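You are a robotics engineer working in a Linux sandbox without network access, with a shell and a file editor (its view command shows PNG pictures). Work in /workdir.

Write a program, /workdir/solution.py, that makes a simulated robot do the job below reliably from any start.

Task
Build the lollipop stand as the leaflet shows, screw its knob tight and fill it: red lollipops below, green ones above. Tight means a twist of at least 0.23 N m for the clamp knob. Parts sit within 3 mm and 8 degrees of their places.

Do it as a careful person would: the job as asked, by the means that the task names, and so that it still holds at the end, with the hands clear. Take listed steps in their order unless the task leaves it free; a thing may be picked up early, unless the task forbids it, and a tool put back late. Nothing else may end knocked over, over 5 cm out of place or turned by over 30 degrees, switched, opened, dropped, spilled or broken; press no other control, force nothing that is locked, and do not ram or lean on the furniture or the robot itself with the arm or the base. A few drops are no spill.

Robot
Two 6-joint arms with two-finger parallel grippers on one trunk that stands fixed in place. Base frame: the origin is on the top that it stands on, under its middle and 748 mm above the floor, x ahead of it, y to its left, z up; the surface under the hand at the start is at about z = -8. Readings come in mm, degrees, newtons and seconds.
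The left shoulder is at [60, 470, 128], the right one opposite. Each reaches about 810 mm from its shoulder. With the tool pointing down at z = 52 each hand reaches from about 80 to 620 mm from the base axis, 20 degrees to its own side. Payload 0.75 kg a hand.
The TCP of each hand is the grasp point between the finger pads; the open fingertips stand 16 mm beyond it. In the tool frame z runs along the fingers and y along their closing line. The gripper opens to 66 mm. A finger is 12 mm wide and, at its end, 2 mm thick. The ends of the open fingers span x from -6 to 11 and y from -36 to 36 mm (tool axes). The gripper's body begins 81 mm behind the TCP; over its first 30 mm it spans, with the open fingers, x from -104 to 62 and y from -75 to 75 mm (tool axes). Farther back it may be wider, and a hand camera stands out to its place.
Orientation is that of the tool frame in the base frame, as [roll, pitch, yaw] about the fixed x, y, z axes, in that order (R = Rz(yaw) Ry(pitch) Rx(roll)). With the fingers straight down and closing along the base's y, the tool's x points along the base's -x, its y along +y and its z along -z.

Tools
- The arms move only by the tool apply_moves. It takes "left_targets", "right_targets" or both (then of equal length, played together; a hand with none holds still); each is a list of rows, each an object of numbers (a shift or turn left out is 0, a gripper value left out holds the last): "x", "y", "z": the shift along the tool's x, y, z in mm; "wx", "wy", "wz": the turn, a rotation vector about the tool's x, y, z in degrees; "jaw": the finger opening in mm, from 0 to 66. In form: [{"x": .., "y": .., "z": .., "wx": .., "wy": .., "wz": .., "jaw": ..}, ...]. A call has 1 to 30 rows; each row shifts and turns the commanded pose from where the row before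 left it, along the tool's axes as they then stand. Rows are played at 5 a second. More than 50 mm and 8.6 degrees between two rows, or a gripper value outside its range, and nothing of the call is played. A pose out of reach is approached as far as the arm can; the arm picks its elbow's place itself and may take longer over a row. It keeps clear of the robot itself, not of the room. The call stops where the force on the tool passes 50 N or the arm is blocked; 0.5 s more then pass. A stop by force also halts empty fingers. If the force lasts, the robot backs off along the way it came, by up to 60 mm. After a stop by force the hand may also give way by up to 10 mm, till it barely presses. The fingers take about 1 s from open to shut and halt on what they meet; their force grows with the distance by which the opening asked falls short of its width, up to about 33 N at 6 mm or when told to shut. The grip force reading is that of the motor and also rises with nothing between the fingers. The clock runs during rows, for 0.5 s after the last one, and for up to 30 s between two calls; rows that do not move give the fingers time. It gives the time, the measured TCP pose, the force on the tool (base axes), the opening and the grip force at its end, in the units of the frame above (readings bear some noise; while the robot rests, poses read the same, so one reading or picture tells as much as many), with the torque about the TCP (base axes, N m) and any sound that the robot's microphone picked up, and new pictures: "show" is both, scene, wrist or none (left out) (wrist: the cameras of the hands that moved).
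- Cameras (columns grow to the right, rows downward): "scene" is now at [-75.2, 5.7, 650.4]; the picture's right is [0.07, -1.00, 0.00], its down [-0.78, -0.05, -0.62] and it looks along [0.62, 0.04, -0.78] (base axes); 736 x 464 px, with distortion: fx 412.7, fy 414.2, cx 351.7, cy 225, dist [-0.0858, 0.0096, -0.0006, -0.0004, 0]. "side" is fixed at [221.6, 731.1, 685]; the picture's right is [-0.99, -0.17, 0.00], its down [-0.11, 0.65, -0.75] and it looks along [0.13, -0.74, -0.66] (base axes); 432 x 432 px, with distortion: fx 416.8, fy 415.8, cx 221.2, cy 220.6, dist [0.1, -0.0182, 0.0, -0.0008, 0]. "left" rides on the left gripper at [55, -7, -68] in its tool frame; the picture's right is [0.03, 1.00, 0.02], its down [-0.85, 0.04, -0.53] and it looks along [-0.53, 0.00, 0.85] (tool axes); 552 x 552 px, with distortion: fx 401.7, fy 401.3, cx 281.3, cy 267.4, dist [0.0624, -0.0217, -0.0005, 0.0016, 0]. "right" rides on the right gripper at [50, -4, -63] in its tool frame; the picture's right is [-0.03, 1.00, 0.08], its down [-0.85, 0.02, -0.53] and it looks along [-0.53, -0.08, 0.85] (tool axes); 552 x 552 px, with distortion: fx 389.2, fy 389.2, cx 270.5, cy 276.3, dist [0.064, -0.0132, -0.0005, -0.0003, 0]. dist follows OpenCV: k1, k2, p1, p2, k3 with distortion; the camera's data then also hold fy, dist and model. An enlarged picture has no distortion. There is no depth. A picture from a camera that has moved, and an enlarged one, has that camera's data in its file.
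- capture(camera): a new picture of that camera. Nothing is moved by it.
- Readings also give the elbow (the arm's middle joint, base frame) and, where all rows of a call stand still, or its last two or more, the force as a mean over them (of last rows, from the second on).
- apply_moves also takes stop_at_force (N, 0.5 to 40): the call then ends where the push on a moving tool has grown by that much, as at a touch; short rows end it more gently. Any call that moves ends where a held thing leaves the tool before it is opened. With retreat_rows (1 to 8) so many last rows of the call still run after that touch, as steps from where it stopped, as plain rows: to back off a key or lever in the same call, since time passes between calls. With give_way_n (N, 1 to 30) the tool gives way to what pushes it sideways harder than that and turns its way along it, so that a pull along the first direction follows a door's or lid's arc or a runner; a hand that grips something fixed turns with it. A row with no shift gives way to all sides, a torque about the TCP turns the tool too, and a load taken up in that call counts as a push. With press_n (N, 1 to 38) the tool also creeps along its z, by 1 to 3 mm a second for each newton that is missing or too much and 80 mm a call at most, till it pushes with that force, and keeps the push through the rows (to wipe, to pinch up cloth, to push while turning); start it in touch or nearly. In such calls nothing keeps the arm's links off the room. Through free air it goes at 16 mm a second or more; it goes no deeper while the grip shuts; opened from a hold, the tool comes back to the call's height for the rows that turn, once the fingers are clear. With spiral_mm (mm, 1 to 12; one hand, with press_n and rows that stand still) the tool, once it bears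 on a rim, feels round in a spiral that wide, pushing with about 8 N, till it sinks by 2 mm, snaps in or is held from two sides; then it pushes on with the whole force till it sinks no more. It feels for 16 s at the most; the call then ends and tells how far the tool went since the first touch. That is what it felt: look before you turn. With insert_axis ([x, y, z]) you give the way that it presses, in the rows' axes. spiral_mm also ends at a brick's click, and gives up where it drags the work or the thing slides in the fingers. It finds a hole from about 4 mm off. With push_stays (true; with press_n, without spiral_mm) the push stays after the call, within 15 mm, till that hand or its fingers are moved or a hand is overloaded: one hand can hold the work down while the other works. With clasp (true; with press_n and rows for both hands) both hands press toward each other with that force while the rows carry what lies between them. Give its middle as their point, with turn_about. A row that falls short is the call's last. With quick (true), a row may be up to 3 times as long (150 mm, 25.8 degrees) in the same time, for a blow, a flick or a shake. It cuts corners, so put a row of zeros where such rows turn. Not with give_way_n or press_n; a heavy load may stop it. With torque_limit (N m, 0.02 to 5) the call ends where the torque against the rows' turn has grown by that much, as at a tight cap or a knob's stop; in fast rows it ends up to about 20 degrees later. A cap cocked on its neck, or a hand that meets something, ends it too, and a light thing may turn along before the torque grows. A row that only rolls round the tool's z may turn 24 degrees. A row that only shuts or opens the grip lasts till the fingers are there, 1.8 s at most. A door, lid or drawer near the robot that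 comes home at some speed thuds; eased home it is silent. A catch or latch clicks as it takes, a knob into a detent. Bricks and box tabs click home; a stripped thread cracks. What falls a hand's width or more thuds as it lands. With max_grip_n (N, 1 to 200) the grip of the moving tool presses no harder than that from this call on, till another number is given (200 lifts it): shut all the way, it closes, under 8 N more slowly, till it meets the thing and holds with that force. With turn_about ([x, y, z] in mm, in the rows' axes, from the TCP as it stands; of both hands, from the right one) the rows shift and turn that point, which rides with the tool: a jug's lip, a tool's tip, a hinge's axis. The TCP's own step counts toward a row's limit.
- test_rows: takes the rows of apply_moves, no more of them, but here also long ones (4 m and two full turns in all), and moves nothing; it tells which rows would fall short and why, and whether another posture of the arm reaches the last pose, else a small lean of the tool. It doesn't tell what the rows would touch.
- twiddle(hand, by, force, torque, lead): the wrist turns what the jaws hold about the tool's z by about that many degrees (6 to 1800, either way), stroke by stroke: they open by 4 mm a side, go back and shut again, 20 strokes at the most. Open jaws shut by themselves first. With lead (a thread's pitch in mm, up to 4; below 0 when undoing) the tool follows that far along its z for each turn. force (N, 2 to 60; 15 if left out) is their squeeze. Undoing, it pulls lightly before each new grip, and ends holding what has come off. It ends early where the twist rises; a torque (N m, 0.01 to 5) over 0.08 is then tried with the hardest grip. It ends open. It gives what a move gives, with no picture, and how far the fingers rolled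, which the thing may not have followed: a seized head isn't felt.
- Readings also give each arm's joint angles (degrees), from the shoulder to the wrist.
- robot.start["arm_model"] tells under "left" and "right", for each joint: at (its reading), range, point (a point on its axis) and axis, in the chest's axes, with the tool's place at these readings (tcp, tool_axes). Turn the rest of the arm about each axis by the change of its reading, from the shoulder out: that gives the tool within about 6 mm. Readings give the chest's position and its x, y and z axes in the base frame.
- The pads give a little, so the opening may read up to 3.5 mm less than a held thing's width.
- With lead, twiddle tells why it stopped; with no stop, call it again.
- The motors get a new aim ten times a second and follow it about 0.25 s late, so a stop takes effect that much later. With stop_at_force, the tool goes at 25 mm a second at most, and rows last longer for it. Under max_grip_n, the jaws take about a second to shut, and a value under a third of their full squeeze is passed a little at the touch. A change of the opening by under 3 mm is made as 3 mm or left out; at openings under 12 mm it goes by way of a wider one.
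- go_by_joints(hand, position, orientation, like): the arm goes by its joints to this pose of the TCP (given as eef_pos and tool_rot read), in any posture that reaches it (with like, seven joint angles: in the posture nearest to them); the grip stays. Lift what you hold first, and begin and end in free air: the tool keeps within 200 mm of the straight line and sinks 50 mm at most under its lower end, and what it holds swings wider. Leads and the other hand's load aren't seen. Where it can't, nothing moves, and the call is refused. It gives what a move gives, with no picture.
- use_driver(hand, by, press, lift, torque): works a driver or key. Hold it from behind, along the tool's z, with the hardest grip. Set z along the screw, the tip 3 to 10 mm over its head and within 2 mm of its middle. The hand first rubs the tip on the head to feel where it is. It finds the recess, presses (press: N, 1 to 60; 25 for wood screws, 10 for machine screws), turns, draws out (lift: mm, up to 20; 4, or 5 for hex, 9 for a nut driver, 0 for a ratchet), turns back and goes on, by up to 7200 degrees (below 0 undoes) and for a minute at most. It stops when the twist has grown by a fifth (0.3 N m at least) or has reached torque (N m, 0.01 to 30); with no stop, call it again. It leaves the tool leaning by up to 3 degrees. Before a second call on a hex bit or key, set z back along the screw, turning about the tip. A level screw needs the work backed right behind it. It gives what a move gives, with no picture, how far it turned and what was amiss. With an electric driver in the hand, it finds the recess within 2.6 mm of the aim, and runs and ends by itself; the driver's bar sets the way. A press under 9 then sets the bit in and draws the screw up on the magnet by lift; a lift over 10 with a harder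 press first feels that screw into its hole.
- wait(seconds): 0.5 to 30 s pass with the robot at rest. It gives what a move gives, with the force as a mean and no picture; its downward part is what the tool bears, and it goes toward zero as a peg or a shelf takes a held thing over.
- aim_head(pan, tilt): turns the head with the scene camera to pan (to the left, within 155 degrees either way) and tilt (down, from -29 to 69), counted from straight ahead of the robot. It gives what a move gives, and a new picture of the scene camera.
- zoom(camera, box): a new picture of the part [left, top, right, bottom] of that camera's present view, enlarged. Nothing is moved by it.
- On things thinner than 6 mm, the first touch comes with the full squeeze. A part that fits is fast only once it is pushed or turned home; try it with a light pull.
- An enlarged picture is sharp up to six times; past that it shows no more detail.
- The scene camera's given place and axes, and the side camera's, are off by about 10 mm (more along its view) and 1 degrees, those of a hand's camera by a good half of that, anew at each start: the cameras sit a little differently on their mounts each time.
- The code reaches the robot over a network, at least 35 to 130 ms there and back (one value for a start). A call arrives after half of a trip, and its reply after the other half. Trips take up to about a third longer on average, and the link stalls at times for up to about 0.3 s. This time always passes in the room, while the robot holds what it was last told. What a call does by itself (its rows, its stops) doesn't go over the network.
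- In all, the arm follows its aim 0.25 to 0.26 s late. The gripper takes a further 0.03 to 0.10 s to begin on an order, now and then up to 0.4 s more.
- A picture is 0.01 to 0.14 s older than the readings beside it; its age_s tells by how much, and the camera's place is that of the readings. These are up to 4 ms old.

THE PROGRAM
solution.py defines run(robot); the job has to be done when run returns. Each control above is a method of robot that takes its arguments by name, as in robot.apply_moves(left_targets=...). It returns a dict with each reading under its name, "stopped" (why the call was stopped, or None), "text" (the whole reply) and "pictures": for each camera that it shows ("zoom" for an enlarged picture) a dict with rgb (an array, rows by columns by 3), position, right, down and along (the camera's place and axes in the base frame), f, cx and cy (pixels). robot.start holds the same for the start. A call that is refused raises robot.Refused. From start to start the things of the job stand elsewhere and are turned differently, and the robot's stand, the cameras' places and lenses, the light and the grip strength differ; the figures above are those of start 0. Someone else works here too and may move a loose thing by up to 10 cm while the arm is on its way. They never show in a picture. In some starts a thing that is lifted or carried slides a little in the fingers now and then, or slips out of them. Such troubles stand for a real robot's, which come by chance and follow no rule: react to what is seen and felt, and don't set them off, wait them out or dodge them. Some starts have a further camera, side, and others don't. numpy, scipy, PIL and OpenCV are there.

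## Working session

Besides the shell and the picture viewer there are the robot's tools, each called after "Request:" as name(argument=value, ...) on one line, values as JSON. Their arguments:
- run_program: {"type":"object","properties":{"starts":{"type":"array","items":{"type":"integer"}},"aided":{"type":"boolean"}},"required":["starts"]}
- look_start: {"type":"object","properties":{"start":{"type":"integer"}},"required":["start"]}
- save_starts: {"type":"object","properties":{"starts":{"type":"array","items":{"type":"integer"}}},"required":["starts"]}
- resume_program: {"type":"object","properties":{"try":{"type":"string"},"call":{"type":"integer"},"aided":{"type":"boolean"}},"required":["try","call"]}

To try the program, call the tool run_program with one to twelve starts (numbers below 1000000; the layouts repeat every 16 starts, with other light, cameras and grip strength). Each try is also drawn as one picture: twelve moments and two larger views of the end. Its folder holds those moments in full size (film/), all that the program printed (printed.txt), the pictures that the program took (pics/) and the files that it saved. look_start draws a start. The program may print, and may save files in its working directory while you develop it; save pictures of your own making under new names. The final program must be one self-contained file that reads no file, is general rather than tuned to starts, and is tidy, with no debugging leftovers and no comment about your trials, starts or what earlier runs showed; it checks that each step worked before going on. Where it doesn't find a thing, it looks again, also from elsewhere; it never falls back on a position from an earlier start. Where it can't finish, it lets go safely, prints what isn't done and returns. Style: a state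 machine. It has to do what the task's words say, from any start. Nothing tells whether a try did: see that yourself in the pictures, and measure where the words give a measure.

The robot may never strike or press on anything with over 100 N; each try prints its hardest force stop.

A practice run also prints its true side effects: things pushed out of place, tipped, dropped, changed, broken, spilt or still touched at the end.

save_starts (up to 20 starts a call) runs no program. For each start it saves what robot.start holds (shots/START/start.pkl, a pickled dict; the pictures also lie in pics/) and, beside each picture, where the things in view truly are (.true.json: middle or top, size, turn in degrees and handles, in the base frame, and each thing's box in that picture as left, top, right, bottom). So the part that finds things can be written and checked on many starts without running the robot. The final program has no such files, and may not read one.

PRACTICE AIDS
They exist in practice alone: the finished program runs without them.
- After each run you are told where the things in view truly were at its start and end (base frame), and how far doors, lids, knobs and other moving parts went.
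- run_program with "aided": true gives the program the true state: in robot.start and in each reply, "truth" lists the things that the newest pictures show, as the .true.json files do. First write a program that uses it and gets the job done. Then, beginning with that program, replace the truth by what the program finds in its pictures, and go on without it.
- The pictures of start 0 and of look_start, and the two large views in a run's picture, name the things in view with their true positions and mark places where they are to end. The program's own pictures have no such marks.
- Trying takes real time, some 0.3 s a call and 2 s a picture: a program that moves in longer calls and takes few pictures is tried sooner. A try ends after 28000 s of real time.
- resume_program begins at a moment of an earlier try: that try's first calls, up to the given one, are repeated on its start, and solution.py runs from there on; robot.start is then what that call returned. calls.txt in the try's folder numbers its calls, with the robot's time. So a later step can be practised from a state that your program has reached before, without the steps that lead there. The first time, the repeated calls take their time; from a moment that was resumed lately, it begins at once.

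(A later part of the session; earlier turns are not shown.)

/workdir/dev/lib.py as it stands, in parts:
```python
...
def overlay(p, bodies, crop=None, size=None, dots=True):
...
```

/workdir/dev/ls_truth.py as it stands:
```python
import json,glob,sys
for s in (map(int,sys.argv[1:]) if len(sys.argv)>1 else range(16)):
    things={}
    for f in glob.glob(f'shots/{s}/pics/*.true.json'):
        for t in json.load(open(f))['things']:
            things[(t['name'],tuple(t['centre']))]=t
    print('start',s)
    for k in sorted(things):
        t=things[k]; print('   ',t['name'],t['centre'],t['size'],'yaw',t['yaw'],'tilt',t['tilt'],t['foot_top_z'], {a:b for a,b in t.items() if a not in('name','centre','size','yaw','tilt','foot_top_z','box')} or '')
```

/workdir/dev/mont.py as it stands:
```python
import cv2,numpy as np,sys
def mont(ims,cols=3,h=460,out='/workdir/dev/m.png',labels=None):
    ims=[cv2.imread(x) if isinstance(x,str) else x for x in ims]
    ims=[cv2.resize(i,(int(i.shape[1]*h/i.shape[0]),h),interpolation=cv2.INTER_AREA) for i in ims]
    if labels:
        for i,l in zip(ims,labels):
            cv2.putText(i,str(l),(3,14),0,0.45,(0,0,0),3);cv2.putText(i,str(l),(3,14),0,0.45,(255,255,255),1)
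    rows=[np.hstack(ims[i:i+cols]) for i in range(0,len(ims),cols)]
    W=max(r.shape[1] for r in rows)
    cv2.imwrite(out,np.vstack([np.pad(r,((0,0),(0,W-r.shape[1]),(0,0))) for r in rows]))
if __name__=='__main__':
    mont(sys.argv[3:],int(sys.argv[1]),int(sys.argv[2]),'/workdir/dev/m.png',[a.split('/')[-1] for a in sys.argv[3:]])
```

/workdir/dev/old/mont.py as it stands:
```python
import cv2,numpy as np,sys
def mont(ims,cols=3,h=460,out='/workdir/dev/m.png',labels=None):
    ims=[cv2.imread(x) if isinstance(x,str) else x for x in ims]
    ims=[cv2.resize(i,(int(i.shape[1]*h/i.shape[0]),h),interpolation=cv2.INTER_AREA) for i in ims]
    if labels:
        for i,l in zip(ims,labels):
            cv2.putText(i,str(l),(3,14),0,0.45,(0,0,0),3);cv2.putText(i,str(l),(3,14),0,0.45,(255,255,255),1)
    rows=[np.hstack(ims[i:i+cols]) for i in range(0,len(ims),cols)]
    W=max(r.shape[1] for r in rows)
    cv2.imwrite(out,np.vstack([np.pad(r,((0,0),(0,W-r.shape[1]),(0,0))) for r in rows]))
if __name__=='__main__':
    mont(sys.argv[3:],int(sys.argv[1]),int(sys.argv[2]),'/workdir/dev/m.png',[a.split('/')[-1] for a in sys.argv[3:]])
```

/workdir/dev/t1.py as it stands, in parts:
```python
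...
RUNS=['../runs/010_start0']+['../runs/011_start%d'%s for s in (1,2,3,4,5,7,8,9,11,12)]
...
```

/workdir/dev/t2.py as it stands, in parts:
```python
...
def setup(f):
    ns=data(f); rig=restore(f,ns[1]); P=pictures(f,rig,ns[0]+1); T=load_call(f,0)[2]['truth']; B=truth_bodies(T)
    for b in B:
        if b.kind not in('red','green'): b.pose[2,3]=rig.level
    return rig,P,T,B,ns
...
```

```bash
cd /workdir/dev; cat src/60_calibration.py src/70_survey.py
```

```text
# ------------------------------------------------------------------------- calibration

Sighting = namedtuple("Sighting", "shot colour bearing")


class Calibration:
    """Finds the errors of the joints and of the cameras' places, and the table's height.

    The lollipops' heads are the landmarks.  The unknowns are, for each arm, its joints' errors,
    its camera's pose and its shoulder's pose (2 x 18), then the head camera's pose (6), the
    landmarks' common height (1), and each landmark's place (3)."""

    def __init__(self, rig):
        self.rig, self.colours, self.marks = rig, [], []
        self.shots, self.sightings, self.album = [(None, None)], [], []

    def find_marks(self):
        rig, height = self.rig, self.rig.level + HEAD
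        picture = rig.picture()
        for colour in ("red", "green"):
            for rough in find_heads(picture, colour, height, 0.3):
                place = picture.on_level(rough, height)
                near = [bearing for bearing in find_heads(rig.close_up(place, 60), colour, height)
                        if angle(bearing, rough) < 0.5 * DEG]
                if near and all(norm(place - mark) > HEAD for mark in self.marks):
                    self.sightings.append(Sighting(0, colour, near[0]))
                    self.colours.append(colour)
                    self.marks.append(picture.on_level(near[0], height))
        if len(self.marks) < 3:
            raise Setback("too few lollipops in sight to calibrate on")

    def tour(self, arm, count=14):
        """Takes pictures of the landmarks from well above the table."""
        marks, stops = np.array(self.marks), []
        for mark in itertools.islice(itertools.cycle(marks), 6 * count):
            group = marks[np.argsort(norm(marks - mark, axis=1))[:3]]
            rating, joints = self.rig.viewpoint(arm, group, (280, 460), (35, 88), count=3)
            if rating > 0.4 and len(stops) < count:
                stops.append(joints)
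            if len(stops) == count:
                break
        while stops:
            nearest = np.argmin([abs(joints - arm.joints).max() for joints in stops])
            self.rig.travel(arm, stops.pop(nearest))
            picture = self.rig.picture(arm)
            self.album.append(picture)
            self.sightings += [Sighting(len(self.shots), colour, bearing)
                               for colour in ("red", "green")
                               for bearing in find_heads(picture, colour, marks[0, 2], 0.3)]
            self.shots.append((arm, arm.read))
        self.rig.travel(arm, PARKED)

    def misses(self, unknowns):
        """For each sighting and each landmark, the angle between them along the picture's axes."""
        cameras = [nudged(self.rig.head.pose, unknowns[36:42])]
        for arm, read in self.shots[1:]:
            joints, camera, shoulder = unknowns[:36].reshape(2, 3, 6)[self.rig.arms.index(arm)]
            cameras.append(nudged(arm.shoulder, shoulder) @ inv(arm.shoulder)
                           @ arm.tool_at(read + joints) @ nudged(arm.camera, camera))
        marks = self.marks + unknowns[43:].reshape(-1, 3) + unknowns[42] * Z
        bearings = np.array([unit(put(inv(camera), marks)) for camera in cameras])
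        shots, _, seen = map(np.array, zip(*self.sightings))
        return (bearings[shots] - seen[:, None])[..., :2]

    def slopes(self, unknowns, spread):
        misses = self.misses(unknowns)
        return misses, np.stack([(self.misses(unknowns + step) - misses) * 1000
                                 for step in np.diag(spread / 1000)], -1)

    def solve(self):
        of_arm = np.repeat([3 * DEG, 3 * DEG, 5, 0.5 * DEG, 4, 0.3 * DEG], 3)
        spread = np.r_[of_arm, of_arm, [10] * 3, [DEG] * 3, 6, [20, 20, 4] * len(self.marks)]
        unlike = np.array([[seen.colour != colour for colour in self.colours]
                           for seen in self.sightings])
        owners = [np.array([self.shots[seen.shot][0] is arm for seen in self.sightings])
                  for arm in self.rig.arms]
        misses, slopes = self.slopes(0 * spread, spread)
        best, fewest = None, math.inf
        for _ in range(4):
            unknowns = 0 * spread
            for own, joints in zip(owners, (slice(0, 6), slice(18, 24))):
                unknowns[joints] = spread[joints] * rough_errors(
                    misses[own], slopes[own][..., joints], unlike[own])
            unknowns, errors = self.refine(unknowns, spread.copy(), unlike)
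            strays = max((errors[own] > 0.3 * DEG).mean() if own.sum() > 15 else 1
                         for own in owners)
            if strays < fewest:
                best, fewest = unknowns, strays
            trace("calibration", len(self.marks), [o.sum() for o in owners], strays, np.median(errors) / DEG)  # DEV
            if strays < 0.25:
                break
        if fewest > 0.5:
            raise Setback("the hands' pictures do not agree with the head's")
        for arm, (joints, camera, shoulder) in zip(self.rig.arms, best[:36].reshape(2, 3, 6)):
            arm.error = joints
            arm.camera, arm.shoulder = nudged(arm.camera, camera), nudged(arm.shoulder, shoulder)
            trace(arm.side, joints / DEG, camera[:3], camera[3:] / DEG, shoulder[:3])  # DEV
        self.rig.head.pose = nudged(self.rig.head.pose, best[36:42])
        self.rig.table.pose = shift((self.rig.level + best[42]) * Z)
        trace("head", best[36:39], best[39:42] / DEG, "level", self.rig.level, best[45::3])  # DEV

    def refine(self, unknowns, spread, unlike):
        """Gauss-Newton with each sighting tied to its nearest landmark, ever more strictly."""
        every = np.arange(len(self.sightings))
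        trust = np.array([3 if seen.shot == 0 else 1 for seen in self.sightings])
        for number, tolerance in enumerate(np.r_[np.geomspace(2, 0.15, 9), [0.12] * 4] * DEG):
            if number == 9:
                # Heads at the commonest height lie on the table, the others on something.
                heights = unknowns[45::3] + unknowns[42]
                crowding = np.exp(-(heights[:, None] - heights) ** 2 / 8).sum(1) - heights / 100
                unknowns[42] = heights[crowding.argmax()]
                unknowns[45::3] = heights - unknowns[42]
                spread[45::3] = np.where(abs(unknowns[45::3]) < 3, 0.4, 15)
            misses, slopes = self.slopes(unknowns, spread)
            nearest = (norm(misses, axis=2) + unlike).argmin(1)
            misses, slopes = misses[every, nearest], slopes[every, nearest]
            errors = norm(misses, axis=1)
            weights = trust / (1 + (errors / (2 * tolerance)) ** 2) / (0.6 * tolerance)
            system = (slopes * weights[:, None, None]).reshape(-1, len(spread))
            pull = system.T @ (misses * weights[:, None]).ravel() + unknowns / spread
            stiffness = system.T @ system + np.eye(len(spread))
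            unknowns = unknowns - spread * np.linalg.solve(stiffness, pull)
        return unknowns, errors


def rough_errors(misses, slopes, unlike):
    """The joint errors, in units of their spread, that bring most sightings near a landmark."""
    def score(steps, blur):
        errors = norm(misses[..., None] + slopes @ steps.T, axis=2) + unlike[..., None]
        return np.exp(-(errors.min(1) / ((2 + 2 * blur) * DEG)) ** 2).sum(0)
    return best_step(score, np.ones(6), count=600)


# ---------------------------------------------------------------- what lies on the table

LOLLIPOPS = ("red", "green")

# How a thing shows from above: its colour, the half length and radius of that patch, and the
# height on its axis of the patch's middle.  Then the ways it can rest: how far it is tipped, and
# which headings to try, in degrees.
Look = namedtuple("Look", "colour length radius middle enough rests")
LOOKS = {
    "foot": Look("red", 0, 61, 9, 0.2, {0: [0]}),
    "large tier": Look("yellow", 0, 75, 4, 0.2, {0: range(0, 90, 10), 180: [0, 30, 60]}),
    "small tier": Look("blue", 0, 45, 5, 0.2, {0: range(0, 90, 15), 180: [0, 30, 60]}),
    "holder": Look("wood", 82, 22, 7, 0.2, {0: [0], 90: [0, 180]}),
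    "knob": Look("dark", 0, 17, 13, 0.2, {0: [0], 180: [0], 90: range(0, 360, 30)}),
    "sleeve": Look("odd", 0, 17, 22, 0.2, {0: [0], 90: range(0, 180, 22)}),
}
CELL = 2.5
GRID = np.stack(np.meshgrid(np.arange(-60, 740, CELL), np.arange(-640, 640, CELL), [0]), -1)[:, :, 0]


def colour_map(picture, colour, height, known):
    """Where the colour shows on a level plane, leaving out what the known bodies cover."""
    rgb = picture.colours(GRID + height * Z) + 5
    covered = np.zeros(picture.size[::-1], np.uint8)
    for corners in known.corners + picture.screens.corners:
        if put(inv(picture.pose), corners)[:, 2].min() > 5:
            outline = cv2.convexHull(picture.pixels(corners).round().astype(np.int32))
            cv2.fillConvexPoly(covered, outline, 1)
    covered = cv2.remap(covered, picture.pixels(GRID + height * Z).astype(np.float32), None,
                        cv2.INTER_NEAREST, borderValue=1)
    free = cv2.dilate(covered, np.ones((3, 3))) == 0
    if colour in ("red", "yellow", "blue"):
        return is_colour(rgb, colour) & free
    plain = is_colour(rgb, "metal") & free
    if not plain.any():
        return plain
    balanced = 128 * rgb / np.median(rgb[plain], axis=0)
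    if colour == "wood":
        return is_colour(balanced, "wood") & free
    smooth = np.where(plain[..., None], np.minimum(balanced, 255), 128).astype(np.uint8)
    contrast = np.log(balanced / (cv2.medianBlur(smooth, 27) + 1))
    if colour == "dark":
        return (contrast.mean(2) < -0.45) & plain
    return np.minimum(norm(contrast, axis=2) / 0.3, 1) * plain


def patches(shown, look, count):
    """The poses on the grid at which the map looks most like the thing's patch."""
    half = math.ceil((look.length + 1.6 * look.radius) / CELL)
    x, y = np.meshgrid(*[np.arange(-half, half + 1) * CELL] * 2)
    headings = np.arange(0, 180, 6 if look.length else 180) * DEG
    matches = []
    for heading in headings:
        c, s = math.cos(heading), math.sin(heading)
        out = np.hypot(np.maximum(abs(c * x + s * y) - look.length, 0), c * y - s * x) / look.radius
        inside, ring = out < 1, (out > 1.15) & (out < 1.6)
        kernel = inside / inside.sum() - ring / ring.sum()
        matches.append(cv2.filter2D(shown.astype(np.float32), -1, kernel))
    best, which = np.max(matches, 0), np.argmax(matches, 0)
    for _ in range(count):
        cell = np.unravel_index(best.argmax(), best.shape)
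        if best[cell] < 0.15:
            return
        trace("patch", look.colour, GRID[cell], best[cell]) if VERBOSE else 0  # DEV
        yield shift(GRID[cell]) @ turn(Z * headings[which[cell]])
        best[norm(GRID - GRID[cell], axis=2) < look.length + 1.5 * look.radius] = 0


def resting(body, level):
    """The body lowered or raised till it rests on the table."""
    return body.at(shift(Z * (level - Crowd([body]).low[:, 2].min())) @ body.pose)


def guesses_at(kind, patch, picture, level, scale):
    """The ways in which a thing could rest so as to make that patch in the picture."""
    look = LOOKS[kind]
    bearing = picture.bearings(picture.pixels(patch[:3, 3] + (level + look.middle) * Z))
    for tip, headings in look.rests.items():
        for heading in headings:
            pose = patch @ turn(Z * heading * DEG) @ turn(X * tip * DEG)
            body = resting(Body(kind, pose, scale), level)
            middle = body.outward(look.middle * Z)
            yield body.at(shift(picture.on_level(bearing, middle[2]) - middle) @ body.pose)


def extent(body):
    """The middle and the radius of a ball round the body."""
    corners = np.vstack(Crowd([body]).corners)
    middle = (corners.min(0) + corners.max(0)) / 2
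    return middle, norm(corners - middle, axis=1).max()


def landmarks(body, count=16):
    """A few points on the upper side of the body, to be kept in view."""
    eye = body.place + 900 * Z + X
    points = np.vstack([solid.outline(body.inward(eye))[0] for solid in body.solids])
    return body.outward(points[np.linspace(0, len(points) - 1, count).astype(int)]) + 2 * Z


class Survey:
    """Keeps rig.things true to what the cameras see.  Those in stand are built in."""

    def __init__(self, rig):
        self.rig, self.stand, self.scale = rig, [], None
        self.before = None      # the head's picture at the last survey
        self.phantoms = []      # finds that a closer look did not bear out

    def loose(self, *kinds):
        return [thing for thing in self.rig.things if thing.kind in kinds and thing not in self.stand]

    def built(self, kind):
        return [thing for thing in self.stand if thing.kind == kind]

    def around(self, *but):
        return Crowd([thing for thing in self.rig.things if thing not in but])

    def forget(self, thing):
        for group in (self.rig.things, self.stand):
            if thing in group:
                group.remove(thing)

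    def find_leaflet(self, album):
        """Finds the leaflet's card in the head's picture, then each of its ends in the hands'."""
        picture, nothing = self.rig.picture(), Crowd([])
        poses = [shift([x, y, self.rig.level]) @ turn(Z * heading * DEG) for x in range(440, 700, 40)
                 for y in range(-300, 301, 60) for heading in (-15, 0, 15)]
        fits = sorted((fit(Body("leaflet", pose), [picture], nothing, (15, 20, 0), 5 * Z, 0.03)
                       for pose in poses), key=lambda result: -result[1])
        pictures = [picture]
        for end in (-210, 210):
            edge = fits[0][0].outward([(0.36 * z, end, z) for z in (0, 30, 60, 90, 120)])
            pictures += sorted(album, key=lambda seen: -seen.shows(edge, nothing).sum())[:3]
        card, _ = best_fit([card for card, _ in fits[:8]], pictures, nothing, (5, 8, 0), Z, 0.02)
        for end in (-1, 1, -1):
            cards = [Body("leaflet", card.pose @ shift(Y * end * more / 2), card.scale + more / 420)
                     for more in range(-56, 57, 8)]
            card, share = best_fit(cards, pictures, nothing, (1, 1.5, 0), 0.3 * Z, 0.005)
        trace("leaflet", card.place, card.scale, share)  # DEV
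        card.scale *= 1.04
        self.rig.things.append(card)

    def find(self, kind, picture, level, count=1):
        """The best fit of a thing that rests at that level, or None."""
        rig, look, around = self.rig, LOOKS[kind], self.around()
        shown = colour_map(picture, look.colour, level + look.middle, Crowd(rig.things + rig.room[1:]))
        grow, best = 0 if self.scale else 0.05, (None, look.enough)
        for patch in patches(shown, look, count):
            if self.is_phantom(kind, patch[:3, 3]):
                continue
            middle = patch[:3, 3] + (level + look.middle) * Z
            close = [rig.close_up(middle, look.length + look.radius + 35, picture.arm)]
            guesses = guesses_at(kind, patch, picture, level, self.scale or 1)
            body, _ = best_fit(guesses, close, around, (4, 4, 0), 5 * Z, grow)
            result = fit(body, close, around, (1, 1, 0.5), 2 * Z, grow / 5)
            trace("find", kind, result[0].place, result[0].axis, result[0].scale, result[1])  # DEV
            best = max(best, result, key=lambda result: result[1])
            if best[1] > 2 * look.enough:
                break
        return best[0]

    def add_parts(self, picture, kinds):
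        for kind in kinds:
            for _ in range((2 if kind == "holder" else 1) - len(self.loose(kind) + self.built(kind))):
                body = self.find(kind, picture, self.rig.level, 6 if kind == "sleeve" else 3)
                if body:
                    self.scale = body.scale
                    self.rig.things.append(body)

    def add_lollipops(self, picture):
        rig = self.rig
        height = rig.level + HEAD * self.scale
        for colour in LOLLIPOPS:
            for bearing in find_heads(picture, colour, height + 10, 0.3):
                heads = [thing.place for thing in rig.things if thing.kind == colour]
                if any(norm(np.cross(put(inv(picture.pose), head), bearing)) < HEAD for head in heads):
                    continue
                places = picture.on_level(bearing, height + np.arange(0, 50, 4)[:, None])
                places = places[~self.around().hides(picture.eye, places + 6 * Z)]
                if not len(places) or self.is_phantom(colour, places[0]):
                    continue
                guess = Body(colour, shift(places[0]), self.scale)
                body, share = fit_lollipop([guess], [rig.close_up(guess.place, 80, picture.arm)],
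                                           self.around(), (2, 2, 0.5), self.stick_ways)
                trace("find", colour, body.place, body.axis, share)  # DEV
                if share > 0.25:
                    rig.things.append(body)

    def stick_ways(self, head):
        """The ways in which a stick can point from the head without going into the table."""
        ways = all_ways()
        return ways[head[2] + ways[:, 2] * STICK * self.scale > self.rig.level - 1]

    def add_all(self, picture):
        self.add_parts(picture, ("large tier", "foot", "small tier"))
        if self.scale:
            self.add_parts(picture, ("holder",))
            self.add_lollipops(picture)
            self.add_parts(picture, ("knob", "sleeve"))

    def update(self):
        """With the arms parked: drops the things that have moved, and finds what is missing."""
        picture = self.rig.picture()
        for thing in self.loose(*LOOKS, *LOLLIPOPS):
            if self.before and has_moved(thing, self.before, picture):
                self.forget(thing)
        self.before = picture
        if self.stand:
            self.follow_stand(picture)
        self.add_all(picture)

    def is_phantom(self, kind, place):
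        return any(kind == other.kind and norm((place - other.place)[:2]) < 15 for other in self.phantoms)


def has_moved(thing, before, now):
    """Whether two pictures from one place differ along the thing's outline."""
    points = thing.outward(np.vstack([solid.outline(thing.inward(now.eye))[0] for solid in thing.solids]))
    change = np.log((now.colours(points[None]) + 15) / (before.colours(points[None]) + 15))
    lighting = np.median(np.log((now.rgb[::8, ::8] + 15.0) / (before.rgb[::8, ::8] + 15.0)), axis=(0, 1))
    return (norm(change - lighting, axis=2) > 0.3).mean() > 0.1
```

```bash
cd /workdir/dev; cat devtools.py e1.py build.py ed.py t1.py t2.py t10.py; ls; ls ../runs
```

```text
# ---- development aids (never part of the final program)
import os, pickle, time, sys, traceback
np.set_printoptions(precision=2, suppress=True, linewidth=220)
cv2.setNumThreads(1)
_REC = None
def trace(*a):
    s = ' '.join(('%.2f' % x) if isinstance(x, (float, np.floating)) else str(x) for x in a).replace('np.float64', '').replace('np.int64', '')
    if _REC is None or _REC.robot is None: print('[%s]' % (_REC.n if _REC else ''), s)
    else:
        with open('trace.txt', 'a') as f: f.write('[%d t%.0f c%.0f] %s\n' % (_REC.n, _REC.t, time.process_time(), s))
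def _pack(r):
    r = dict(r); r['pictures'] = {k: dict(p, rgb=cv2.imencode('.png', np.ascontiguousarray(p['rgb']), [cv2.IMWRITE_PNG_COMPRESSION, 1])[1]) for k, p in (r.get('pictures') or {}).items()}
    return r
def _unpack(r):
    r = dict(r); r['pictures'] = {k: dict(p, rgb=cv2.imdecode(p['rgb'], 1)) for k, p in r['pictures'].items()}
    return r
def load_call(folder, n):
    name, k, r = pickle.load(open('%s/rec/%04d.pkl' % (folder, n), 'rb'))
    return name, k, (_unpack(r) if isinstance(r, dict) else r)
class EndOfRecord(BaseException): pass
class Recorder:
    """Records every call of the real robot, or replays a record (robot=None)."""
    def __init__(s, robot, folder='.', n=0):
        global _REC
        _REC = s; s.robot, s.folder, s.n, s.t = robot, folder, n, 0
        if robot is None:
            s.Refused = type('Refused', (Exception,), {}); s.start = load_call(folder, n)[2]
        else:
            os.makedirs('rec', exist_ok=True); s.Refused = robot.Refused; s.start = robot.start; s._save('start', {}, robot.start)
        s.last = s.start
    def _save(s, name, k, r):
        pickle.dump((name, k, _pack(r) if isinstance(r, dict) else r), open('rec/%04d.pkl' % s.n, 'wb'))
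    def __reduce__(s): return (int, ())
    def __getattr__(s, name):
        def call(**k):
            s.n += 1
            if s.robot is None:
                if not os.path.exists('%s/rec/%04d.pkl' % (s.folder, s.n)): raise EndOfRecord()
                nm, k0, r = load_call(s.folder, s.n)
                if nm != name: raise EndOfRecord('diverged at %d: %s for %s' % (s.n, name, nm))
                if isinstance(r, str): raise s.Refused(r)
            else:
                try: r = getattr(s.robot, name)(**k)
                except s.Refused as e:
                    s._save(name, k, str(e)); trace('REFUSED', name, e); raise
                s._save(name, k, r)
            s.t = r.get('t', s.t); s.last = r
            return r
        return call
class _P(pickle.Pickler):
    def persistent_id(s, o):
        if isinstance(o, Recorder): return ('robot',)
        if isinstance(o, type) and globals().get(o.__name__) is o: return ('class', o.__name__)
        if isinstance(o, list):
            for k, v in SHAPES.items():
                if v is o: return ('shape', k)
        if o is RANDOM: return ('random',)
class _U(pickle.Unpickler):
    def persistent_load(s, p):
        return _REC if p[0] == 'robot' else RANDOM if p[0] == 'random' else SHAPES[p[1]] if p[0] == 'shape' else globals()[p[1]]
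def snapshot(obj):
    if _REC is not None and _REC.robot is not None:
        _P(open('rec/state%04d.pkl' % _REC.n, 'wb')).dump((obj, RANDOM.bit_generator.state))
def restore(folder, n):
    obj, RANDOM.bit_generator.state = _U(open('%s/rec/state%04d.pkl' % (folder, n), 'rb')).load()
    return obj


NAMES={'large tier':'large tier','small tier':'small tier','spacer sleeve':'sleeve','clamp knob':'knob','lollipop stand foot':'foot','red lollipop':'red','green lollipop':'green','lollipop holder':'holder','leaflet':'leaflet'}
def truth_bodies(T, s=None):
    out=[]
    s = s or [t['size'][0] for t in T if t['name']=='large tier'][0]/150
    for t in T:
        k=NAMES[t['name']]; c=np.array([*t['centre'][:2],t['foot_top_z'][0]]); P=shift(c)@turn(Z*t['yaw']*DEG)
        if k=='leaflet':
            w=t['size'][0]/420; P=P@turn(Z*90*DEG)
            if P[0,0]<0: P=P@turn(Z*np.pi)
            out.append(Body(k,P@shift(-X*96.5*w),w))
        elif k in('red','green'): out.append(Body(k,shift(t['centre'])@shift(Z*4),s))
        else: out.append(Body(k,P,s))
    return out


def overlay(p, bodies, crop=None, size=None, dots=True):
    im=np.ascontiguousarray(p.rgb[...,::-1]); k=1; o=np.zeros(2)
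    if crop is not None:
        c,r=crop; u=p.pixels(np.asarray(c,float)); w=r*p.focal[0]/max(put(inv(p.pose),np.asarray(c,float))[2],1); k=size/2/w; o=u-w
        im=cv2.warpAffine(im,np.array([[k,0,-k*o[0]],[0,k,-k*o[1]]]),(size,size),flags=cv2.INTER_CUBIC)
    else: im=im.copy()
    C=Crowd(bodies)
    for b in bodies if dots else []:
        for s in b.solids:
            if not s.colour: continue
            P=b.outward(s.outline(b.inward(p.eye))[0]); P=P[~C.hides(p.eye,P)]
            for u in (p.pixels(P)-o)*k:
                if abs(u).max()<3000: cv2.circle(im,tuple(np.round(u*8).astype(int)),7,(255,255,0) if s.colour!='blue' else (0,255,255),-1,cv2.LINE_AA,3)
    return im


VERBOSE=False
def begin(robot):
    rig = Rig(robot)
    for arm in rig.arms:
        arm.anchor()
        up = arm.joints; up[1:5] = PARKED[1:5]
        arm.follow([arm.joints, up], FAST); arm.follow([up, PARKED], FAST)
    rig.things = [Body("headroom", np.eye(4))]
    c = Calibration(rig); c.find_marks()
    for arm in rig.arms: c.tour(arm)
    snapshot(c)
    c.solve(); rig.things = []
    return rig
NAMES={'large tier':'large tier','small tier':'small tier','spacer sleeve':'sleeve','clamp knob':'knob','lollipop stand foot':'foot','red lollipop':'red','green lollipop':'green','lollipop holder':'holder','leaflet':'leaflet'}
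def run(robot):
    robot = Recorder(robot)
    rig = begin(robot)
    rig.picture(); T = robot.last['truth']; T = T['things'] if isinstance(T, dict) else T
    snapshot(rig)
    rig.things=truth_bodies(T)
    if not any(b.kind=='foot' for b in rig.things):
        SHAPES['headroom']=[box((200,380),(-200,200),(0,160))]; rig.things.append(Body('headroom',np.eye(4))); trace('NO FOOT')
    if not any(b.kind=='leaflet' for b in rig.things): rig.things.append(Body('leaflet',shift(X*470),1.3)); trace('NO LEAFLET')
    for t in T:
        rig.close_up(np.array(t['centre']), max(t['size'])/2+25); trace('zoom',t['name'],t['centre'])
    for arm in rig.arms:
        for t in T:
            c=np.array(t['centre'])
            if t['name'] in('leaflet','lollipop holder') or ((c[1]>0)!=(arm.side=='left') and 'foot' not in t['name']): continue
            pts=c+35*np.array([X,-X,Y,-Y,0*X])
            r,q=rig.viewpoint(arm,pts,(170,280),(45,88),merit=lambda e:-norm(e-c)/500)
            if q is None: trace('no view',t['name']); continue
            rig.travel(arm,q); rig.picture(arm); trace('look',arm.side,t['name'],t['centre'],r,(arm.joints-q)/DEG)
        rig.park()
"""build.py final | dev [experiment.py] [resume FOLDER N]"""
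import glob,sys,re
src=''.join(open(f).read() for f in sorted(glob.glob('/workdir/dev/src/*.py')))
a=sys.argv[1:]
if a[0]=='final':
    out=''.join(l for l in src.splitlines(True) if '# DEV' not in l).rstrip()+'\n'
else:
    out=src+'\n\n'+open('/workdir/dev/devtools.py').read()
    open('/workdir/dev/lib.py','w').write(out)
    if a[0]=='lib': sys.exit()
    for x in a[1:]:
        if x.endswith('.py'): out+=open('/workdir/dev/'+x).read()
        else: out+='\n'+x+'\n'
compile(out,'solution.py','exec')
open('/workdir/solution.py','w').write(out)
print(len(out.splitlines()),'lines')
import glob
def sub(a,b,n=1):
    hits=[f for f in sorted(glob.glob('/workdir/dev/src/*.py')) if a in open(f).read()]
    c=sum(open(f).read().count(a) for f in hits)
    assert c==n or (n is None and c),'%d hits for: %s'%(c,a[:90])
    for f in hits: s=open(f).read(); open(f,'w').write(s.replace(a,b))
def between(a,z,b):
    """replaces from a up to (not including) z"""
    hits=[f for f in sorted(glob.glob('/workdir/dev/src/*.py')) if a in open(f).read()]
    assert len(hits)==1 and open(hits[0]).read().count(a)==1,'hits %s for: %s'%(hits,a[:90])
    s=open(hits[0]).read(); i=s.index(a); j=s.index(z,i+len(a)) if z else len(s); open(hits[0],'w').write(s[:i]+b+s[j:])
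from lib import *
import lib,glob,re
lib.trace=lambda *a:0
def data(f):
    ns=sorted(int(x[-8:-4]) for x in glob.glob(f+'/rec/state*'))
    Recorder(None,f); return ns
RUNS=['../runs/010_start0']+['../runs/011_start%d'%s for s in (1,2,3,4,5,7,8,9,11,12)]
def pictures(f,rig,lo=0,hi=10**6):
    """all pictures of a record, posed by the rig's calibration"""
    out=[]
    for n in sorted(int(x[-8:-4]) for x in glob.glob(f+'/rec/[0-9]*')):
        if n>hi: break
        name,k,r=pickle.load(open('%s/rec/%04d.pkl'%(f,n),'rb'))
        if not isinstance(r,dict): continue
        if 'left_eef_pos' in r:
            for a in rig.arms: a.note(r)
        if n>=lo and name in('capture','zoom'):
            r=lib._unpack(r); arm={a.side:a for a in rig.arms}.get(k['camera'])
            p=rig.developed(list(r['pictures'].values())[0],arm); p.n,p.arm,p.read,p.name=n,arm,arm and arm.read,name
            out.append(p)
    return out
if __name__=='__main__':
  for f in RUNS:
    ns=data(f); c=restore(f,ns[0]); rig=restore(f,ns[1]); P=pictures(f,rig,ns[0]+1)
    # landmarks by triangulation through the tour
    c2=restore(f,ns[0]); keep={}
    old=Calibration.refine
    def ref(s,*a):
        u,e=old(s,*a); keep['m']=s.marks+u[31:].reshape(-1,3)+u[30]*Z; return u,e
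    Calibration.refine=ref; c2.solve(); M=keep['m']; E=[]
    for p in P:
        if p.arm:
            for col in('red','green'):
                for b in find_heads(p,col,rig.level+HEAD):
                    c.sightings.append(Sighting(len(c.shots),col,b))
                    e=norm(np.cross(put(inv(p.pose),M),b),axis=1).min()
                    if e<6: E.append(e)
            c.shots.append((c.rig.arms[rig.arms.index(p.arm)],p.read))
    c.solve(); Calibration.refine=old
    d=[]
    for a,b in zip(c.rig.arms,rig.arms):
        s=np.sign(a.shoulder[1])
        for xy in((150,200),(300,50),(450,300)):
            q=b.solve(pointing([xy[0],xy[1]*s,rig.level+20],-Z))-b.error
            d.append(a.tool_at(q+a.error)[2,3]-c.rig.level-20)
    print(f[-8:],len(E),np.percentile(E,[50,90,100]),'level %.1f -> %.1f'%(rig.level,c.rig.level),np.array(d))
from t1 import *
from mont import mont
NONE=Crowd([])
def setup(f):
    ns=data(f); rig=restore(f,ns[1]); P=pictures(f,rig,ns[0]+1); T=load_call(f,0)[2]['truth']; B=truth_bodies(T)
    for b in B:
        if b.kind not in('red','green'): b.pose[2,3]=rig.level
    return rig,P,T,B,ns
def near(P,b,n=2):
    z=[p for p in P if p.name=='zoom' and p.covers(b.place)]; z.sort(key=lambda p:norm(p.pixels(b.place)-p.size/2)/p.focal[0])
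    w=[p for p in P if p.arm and p.shows(b.place[None]+10*Z,NONE)[0]]; w.sort(key=lambda p:norm(p.eye-b.place))
    return z[:1]+w[:n-1]
if __name__=='__main__':
  ims=[]
  for f in RUNS:
    rig,P,T,B,ns=setup(f); o=[]
    for b in B:
        if b.kind in('large tier','small tier','sleeve','knob'):
            V=near(P,b); t=time.time(); c,sh=fit(b,V,NONE,(3,3,1),(0,0,5*('tier' in b.kind)),0.03); t=time.time()-t
            o.append('%s %s y%.1f s%.3f q%.2f'%(b.kind[:2],(c.place-b.place).round(1),turn_of(c.pose@inv(b.pose))[2]/DEG,c.scale/b.scale,sh))
            if f[-2:] in('t4',): ims+=[overlay(p,[c],(c.place+15*Z,dict(la=85,sm=52,sl=30,kn=26)[b.kind[:2]]),470) for p in V]
    print(f[-2:],' | '.join(o),'%.2f'%t)
  mont(ims,4,470)
from t2 import *
for f in RUNS:
    rig,P,T,B,ns=setup(f); PA=pictures(f,rig,1); S=[p for p in P if p.name=='capture' and not p.arm][0]; o=[]
    Zs=[p for p in PA if p.name=='zoom']
    def close(place,r,arm=None):
        pts=place+.7*r*np.array([X,-X,Y,-Y]); z=[p for p in Zs if p.covers(pts).all()]
        o.append('' if z else '~'); return max(z,key=lambda p:p.focal[0]) if z else S
    rig.picture=lambda arm=None:S; rig.close_up=close
    def tr(*a):
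        if a[0]=='find':
            k,pl=a[1],a[2]; e=min([norm((pl-31*a[3]*(k in LOLLIPOPS)+17*a[3]*(k=='holder')-t['centre'])[:2]) for t in T if NAMES[t['name']]==k]+[99])
            o[-1]+='%s%.0f/%.2f'%(k[:2],e,a[-1])+('!' if k not in LOLLIPOPS and a[3][2]<.9 else '')
        if a[0]=='leaflet':
            L=[b for b in B if b.kind=='leaflet']
            if L: o.append('leaf %s %.3f'%(put(inv(L[0].pose),a[1])[:2].round(0),a[2]/L[0].scale))
    lib.trace=tr; t=time.time(); s=Survey(rig); s.find_leaflet([p for p in PA if p.arm]); s.update()
    print(f[-2:],'s%.3f'%(s.scale/B[0].scale),*o,'%.1f'%(time.time()-t))
ba.pkl
build.py
cam.py
devtools.py
e1.py
ed.py
items.pkl
kin.py
lib.py
ls_truth.py
m.png
mont.py
old
src
t1.py
t10.py
t10b.py
t11.py
t2.py
t3.py
t4.py
t5.py
t6.py
t7.py
t8.py
t9.py
t9b.py
002_start1
003_start1
004_start1
005_start14
005_start3
005_start6
006_start1
007_start1
007_start4
008_start14
008_start3
008_start6
010_start0
011_start1
011_start11
011_start12
011_start2
011_start3
011_start4
011_start5
011_start7
011_start8
011_start9
```

```bash
cd /workdir; python3 dev/ls_truth.py 0 1 2 3 | head -90; ls shots | head -40; ls start0/pics; python3 dev/mont.py 2 464 start0/pics/000_scene.png start0/pics/000_side.png start0/pics/000_left.png start0/pics/000_right.png
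```

```text
start 0
    clamp knob [464.0, -139.0, 5.0] [30.0, 30.0, 26.0] yaw -52.0 tilt 0 [-8.0, 18.0] 
    green lollipop [237.0, -229.0, 0.0] [24.0, 23.0, 79.0] yaw 176.0 tilt 81 [-21.0, 21.0] 
    green lollipop [314.0, 204.0, 0.0] [24.0, 23.0, 79.0] yaw 10.0 tilt 81 [-22.0, 22.0] 
    green lollipop [468.0, 191.0, 6.0] [24.0, 23.0, 79.0] yaw -94.0 tilt 94 [-12.0, 23.0] 
    green lollipop [501.0, 290.0, 0.0] [24.0, 23.0, 79.0] yaw -17.0 tilt 81 [-22.0, 22.0] 
    large tier [223.0, 253.0, 5.0] [144.0, 144.0, 26.0] yaw -149.0 tilt 0 [-8.0, 18.0] 
    leaflet [645.0, 149.0, 122.0] [412.0, 189.0, 260.0] yaw -99.0 tilt 0 [-8.0, 252.0] 
    lollipop holder [398.0, -161.0, 12.0] [194.0, 41.0, 34.0] yaw -91.0 tilt 90 [-8.0, 33.0] 
    lollipop holder [432.0, 242.0, 9.0] [194.0, 41.0, 34.0] yaw -91.0 tilt 0 [-8.0, 26.0] 
    lollipop stand foot [288.0, 43.0, 63.0] [118.0, 118.0, 142.0] yaw -122.0 tilt 0 [-8.0, 134.0] 
    red lollipop [392.0, 95.0, 0.0] [24.0, 23.0, 79.0] yaw -98.0 tilt 81 [-22.0, 22.0] 
    red lollipop [402.0, -288.0, 0.0] [24.0, 23.0, 79.0] yaw 124.0 tilt 81 [-22.0, 22.0] 
    red lollipop [437.0, 104.0, 4.0] [24.0, 23.0, 79.0] yaw -102.0 tilt 90 [-13.0, 20.0] 
    red lollipop [507.0, -106.0, 0.0] [24.0, 23.0, 79.0] yaw 104.0 tilt 81 [-22.0, 22.0] 
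    small tier [241.0, -82.0, 5.0] [87.0, 87.0, 26.0] yaw 125.0 tilt 0 [-8.0, 18.0] 
    spacer sleeve [293.0, -345.0, 12.0] [26.0, 25.0, 39.0] yaw 152.0 tilt 0 [-8.0, 31.0] 
start 1
    clamp knob [292.0, -224.0, 6.0] [30.0, 30.0, 26.0] yaw 35.0 tilt 0 [-7.0, 20.0] 
    green lollipop [149.0, 145.0, 1.0] [25.0, 23.0, 81.0] yaw -21.0 tilt 81 [-22.0, 24.0] 
    green lollipop [392.0, 245.0, 9.0] [25.0, 23.0, 81.0] yaw -80.0 tilt 69 [-21.0, 39.0] 
    green lollipop [602.0, 149.0, 28.0] [25.0, 23.0, 81.0] yaw 45.0 tilt 142 [-14.0, 70.0] 
    green lollipop [616.0, 427.0, 1.0] [25.0, 23.0, 81.0] yaw -91.0 tilt 81 [-17.0, 19.0] 
    large tier [171.0, 301.0, 6.0] [147.0, 147.0, 26.0] yaw -102.0 tilt 0 [-7.0, 20.0] 
    lollipop holder [375.0, -108.0, 14.0] [198.0, 41.0, 35.0] yaw -92.0 tilt 90 [-7.0, 35.0] 
    lollipop holder [434.0, 288.0, 11.0] [198.0, 41.0, 35.0] yaw -96.0 tilt 0 [-7.0, 28.0] 
    red lollipop [71.0, 129.0, 1.0] [25.0, 23.0, 81.0] yaw 108.0 tilt 81 [-22.0, 24.0] 
    red lollipop [295.0, -94.0, 1.0] [25.0, 23.0, 81.0] yaw 32.0 tilt 81 [-17.0, 19.0] 
    red lollipop [348.0, 68.0, 7.0] [25.0, 23.0, 81.0] yaw -147.0 tilt 94 [-12.0, 27.0] 
    red lollipop [508.0, 4.0, 1.0] [25.0, 23.0, 81.0] yaw -4.0 tilt 81 [-22.0, 24.0] 
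    small tier [156.0, -27.0, 6.0] [89.0, 89.0, 26.0] yaw 27.0 tilt 0 [-7.0, 20.0] 
    spacer sleeve [70.0, -274.0, 13.0] [26.0, 25.0, 40.0] yaw -40.0 tilt 0 [-7.0, 33.0] 
start 2
    clamp knob [131.0, -308.0, 12.0] [34.0, 34.0, 29.0] yaw -178.0 tilt 0 [-3.0, 26.0] 
    green lollipop [112.0, -222.0, 6.0] [27.0, 26.0, 90.0] yaw 172.0 tilt 81 [-18.0, 29.0] 
    green lollipop [178.0, -349.0, 6.0] [27.0, 26.0, 90.0] yaw 160.0 tilt 81 [-20.0, 31.0] 
    green lollipop [342.0, 54.0, 6.0] [27.0, 26.0, 90.0] yaw 47.0 tilt 81 [-18.0, 29.0] 
    green lollipop [363.0, -27.0, 6.0] [27.0, 26.0, 90.0] yaw -28.0 tilt 81 [-14.0, 25.0] 
    large tier [182.0, 131.0, 12.0] [164.0, 164.0, 29.0] yaw 129.0 tilt 0 [-3.0, 26.0] 
    leaflet [627.0, -94.0, 122.0] [396.0, 182.0, 250.0] yaw -76.0 tilt 0 [-3.0, 247.0] 
    lollipop holder [371.0, -335.0, 16.0] [221.0, 46.0, 39.0] yaw -80.0 tilt 0 [-3.0, 36.0] 
    lollipop holder [386.0, 101.0, 20.0] [221.0, 46.0, 39.0] yaw -62.0 tilt 90 [-3.0, 43.0] 
    lollipop stand foot [276.0, -119.0, 78.0] [135.0, 135.0, 162.0] yaw -87.0 tilt 0 [-3.0, 159.0] 
    red lollipop [226.0, -352.0, 28.0] [27.0, 26.0, 90.0] yaw 168.0 tilt 124 [-9.0, 65.0] 
    red lollipop [484.0, -411.0, 6.0] [27.0, 26.0, 90.0] yaw -161.0 tilt 81 [-20.0, 31.0] 
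    red lollipop [585.0, 92.0, 7.0] [27.0, 26.0, 90.0] yaw -121.0 tilt 83 [-15.0, 29.0] 
    red lollipop [638.0, 202.0, 6.0] [27.0, 26.0, 90.0] yaw -75.0 tilt 81 [-18.0, 29.0] 
    small tier [255.0, -385.0, 12.0] [99.0, 99.0, 29.0] yaw -47.0 tilt 0 [-3.0, 26.0] 
    spacer sleeve [503.0, -367.0, 19.0] [29.0, 28.0, 44.0] yaw -92.0 tilt 0 [-3.0, 41.0] 
start 3
    clamp knob [397.0, -91.0, 8.0] [30.0, 30.0, 26.0] yaw -134.0 tilt 0 [-6.0, 21.0] 
    green lollipop [112.0, 61.0, 2.0] [25.0, 23.0, 81.0] yaw 149.0 tilt 81 [-19.0, 24.0] 
    green lollipop [319.0, -315.0, 2.0] [25.0, 23.0, 81.0] yaw -17.0 tilt 81 [-20.0, 25.0] 
    green lollipop [338.0, 161.0, 2.0] [25.0, 23.0, 81.0] yaw 38.0 tilt 81 [-16.0, 20.0] 
    green lollipop [367.0, -308.0, 2.0] [25.0, 23.0, 81.0] yaw -123.0 tilt 81 [-15.0, 20.0] 
    large tier [135.0, 247.0, 8.0] [148.0, 148.0, 26.0] yaw -16.0 tilt 0 [-6.0, 21.0] 
    leaflet [594.0, 57.0, 120.0] [398.0, 182.0, 251.0] yaw -86.0 tilt 0 [-6.0, 245.0] 
    lollipop holder [335.0, -171.0, 12.0] [199.0, 42.0, 35.0] yaw -86.0 tilt 0 [-6.0, 29.0] 
    lollipop holder [361.0, 257.0, 12.0] [199.0, 42.0, 35.0] yaw -69.0 tilt 0 [-6.0, 29.0] 
    lollipop stand foot [237.0, 30.0, 67.0] [121.0, 121.0, 146.0] yaw -42.0 tilt 0 [-6.0, 140.0] 
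    red lollipop [201.0, -387.0, 2.0] [25.0, 23.0, 81.0] yaw -12.0 tilt 81 [-20.0, 25.0] 
    red lollipop [331.0, 9.0, 2.0] [25.0, 23.0, 81.0] yaw -91.0 tilt 81 [-19.0, 24.0] 
    red lollipop [409.0, 348.0, 2.0] [25.0, 23.0, 81.0] yaw -150.0 tilt 81 [-20.0, 25.0] 
    red lollipop [424.0, 102.0, 2.0] [25.0, 23.0, 81.0] yaw 109.0 tilt 81 [-19.0, 24.0] 
    small tier [233.0, -121.0, 8.0] [89.0, 89.0, 26.0] yaw -7.0 tilt 0 [-6.0, 21.0] 
    spacer sleeve [93.0, -101.0, 14.0] [26.0, 25.0, 40.0] yaw 22.0 tilt 0 [-6.0, 34.0] 
0
1
11
12
13
14
15
16
17
2
26
3
32
4
5
6
7
8
9
000_left.json
000_left.png
000_right.json
000_right.png
000_scene.json
000_scene.png
000_side.json
000_side.png
```

View /workdir/dev/m.png

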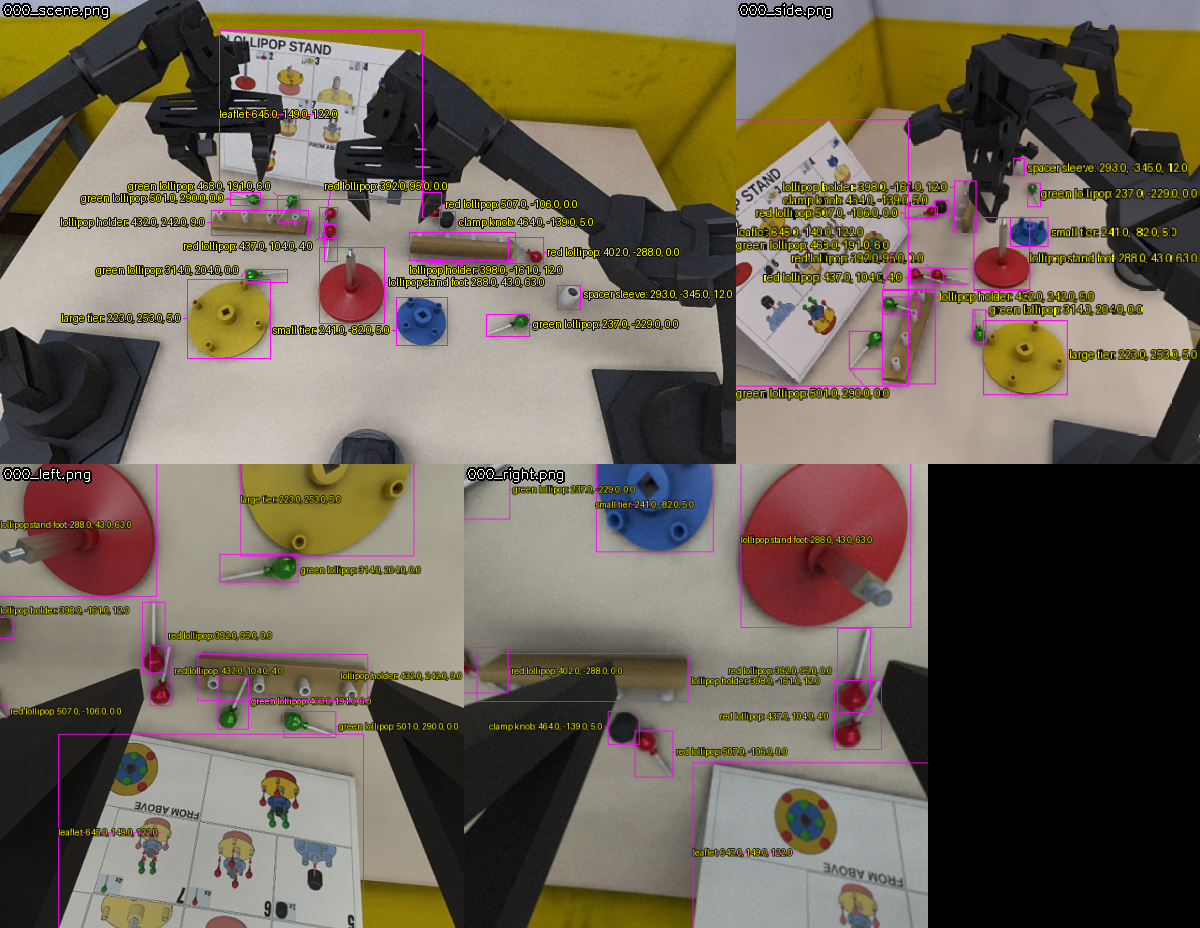

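```bash
cd /workdir/dev; export OMP_NUM_THREADS=1; python3 build.py lib; cat > t12.py <<'E'
from t2 import *
ims=[]
for f in RUNS:
    rig,P,T,B,ns=setup(f); S=[p for p in P if p.name=='capture' and not p.arm][0]
    b=[b for b in B if b.kind=='sleeve'][0]
    ims.append(overlay(S,[],(b.place+20*Z,60),240))
mont(ims,6,240)
E
python3 t12.py
```

```text
(no output)
```

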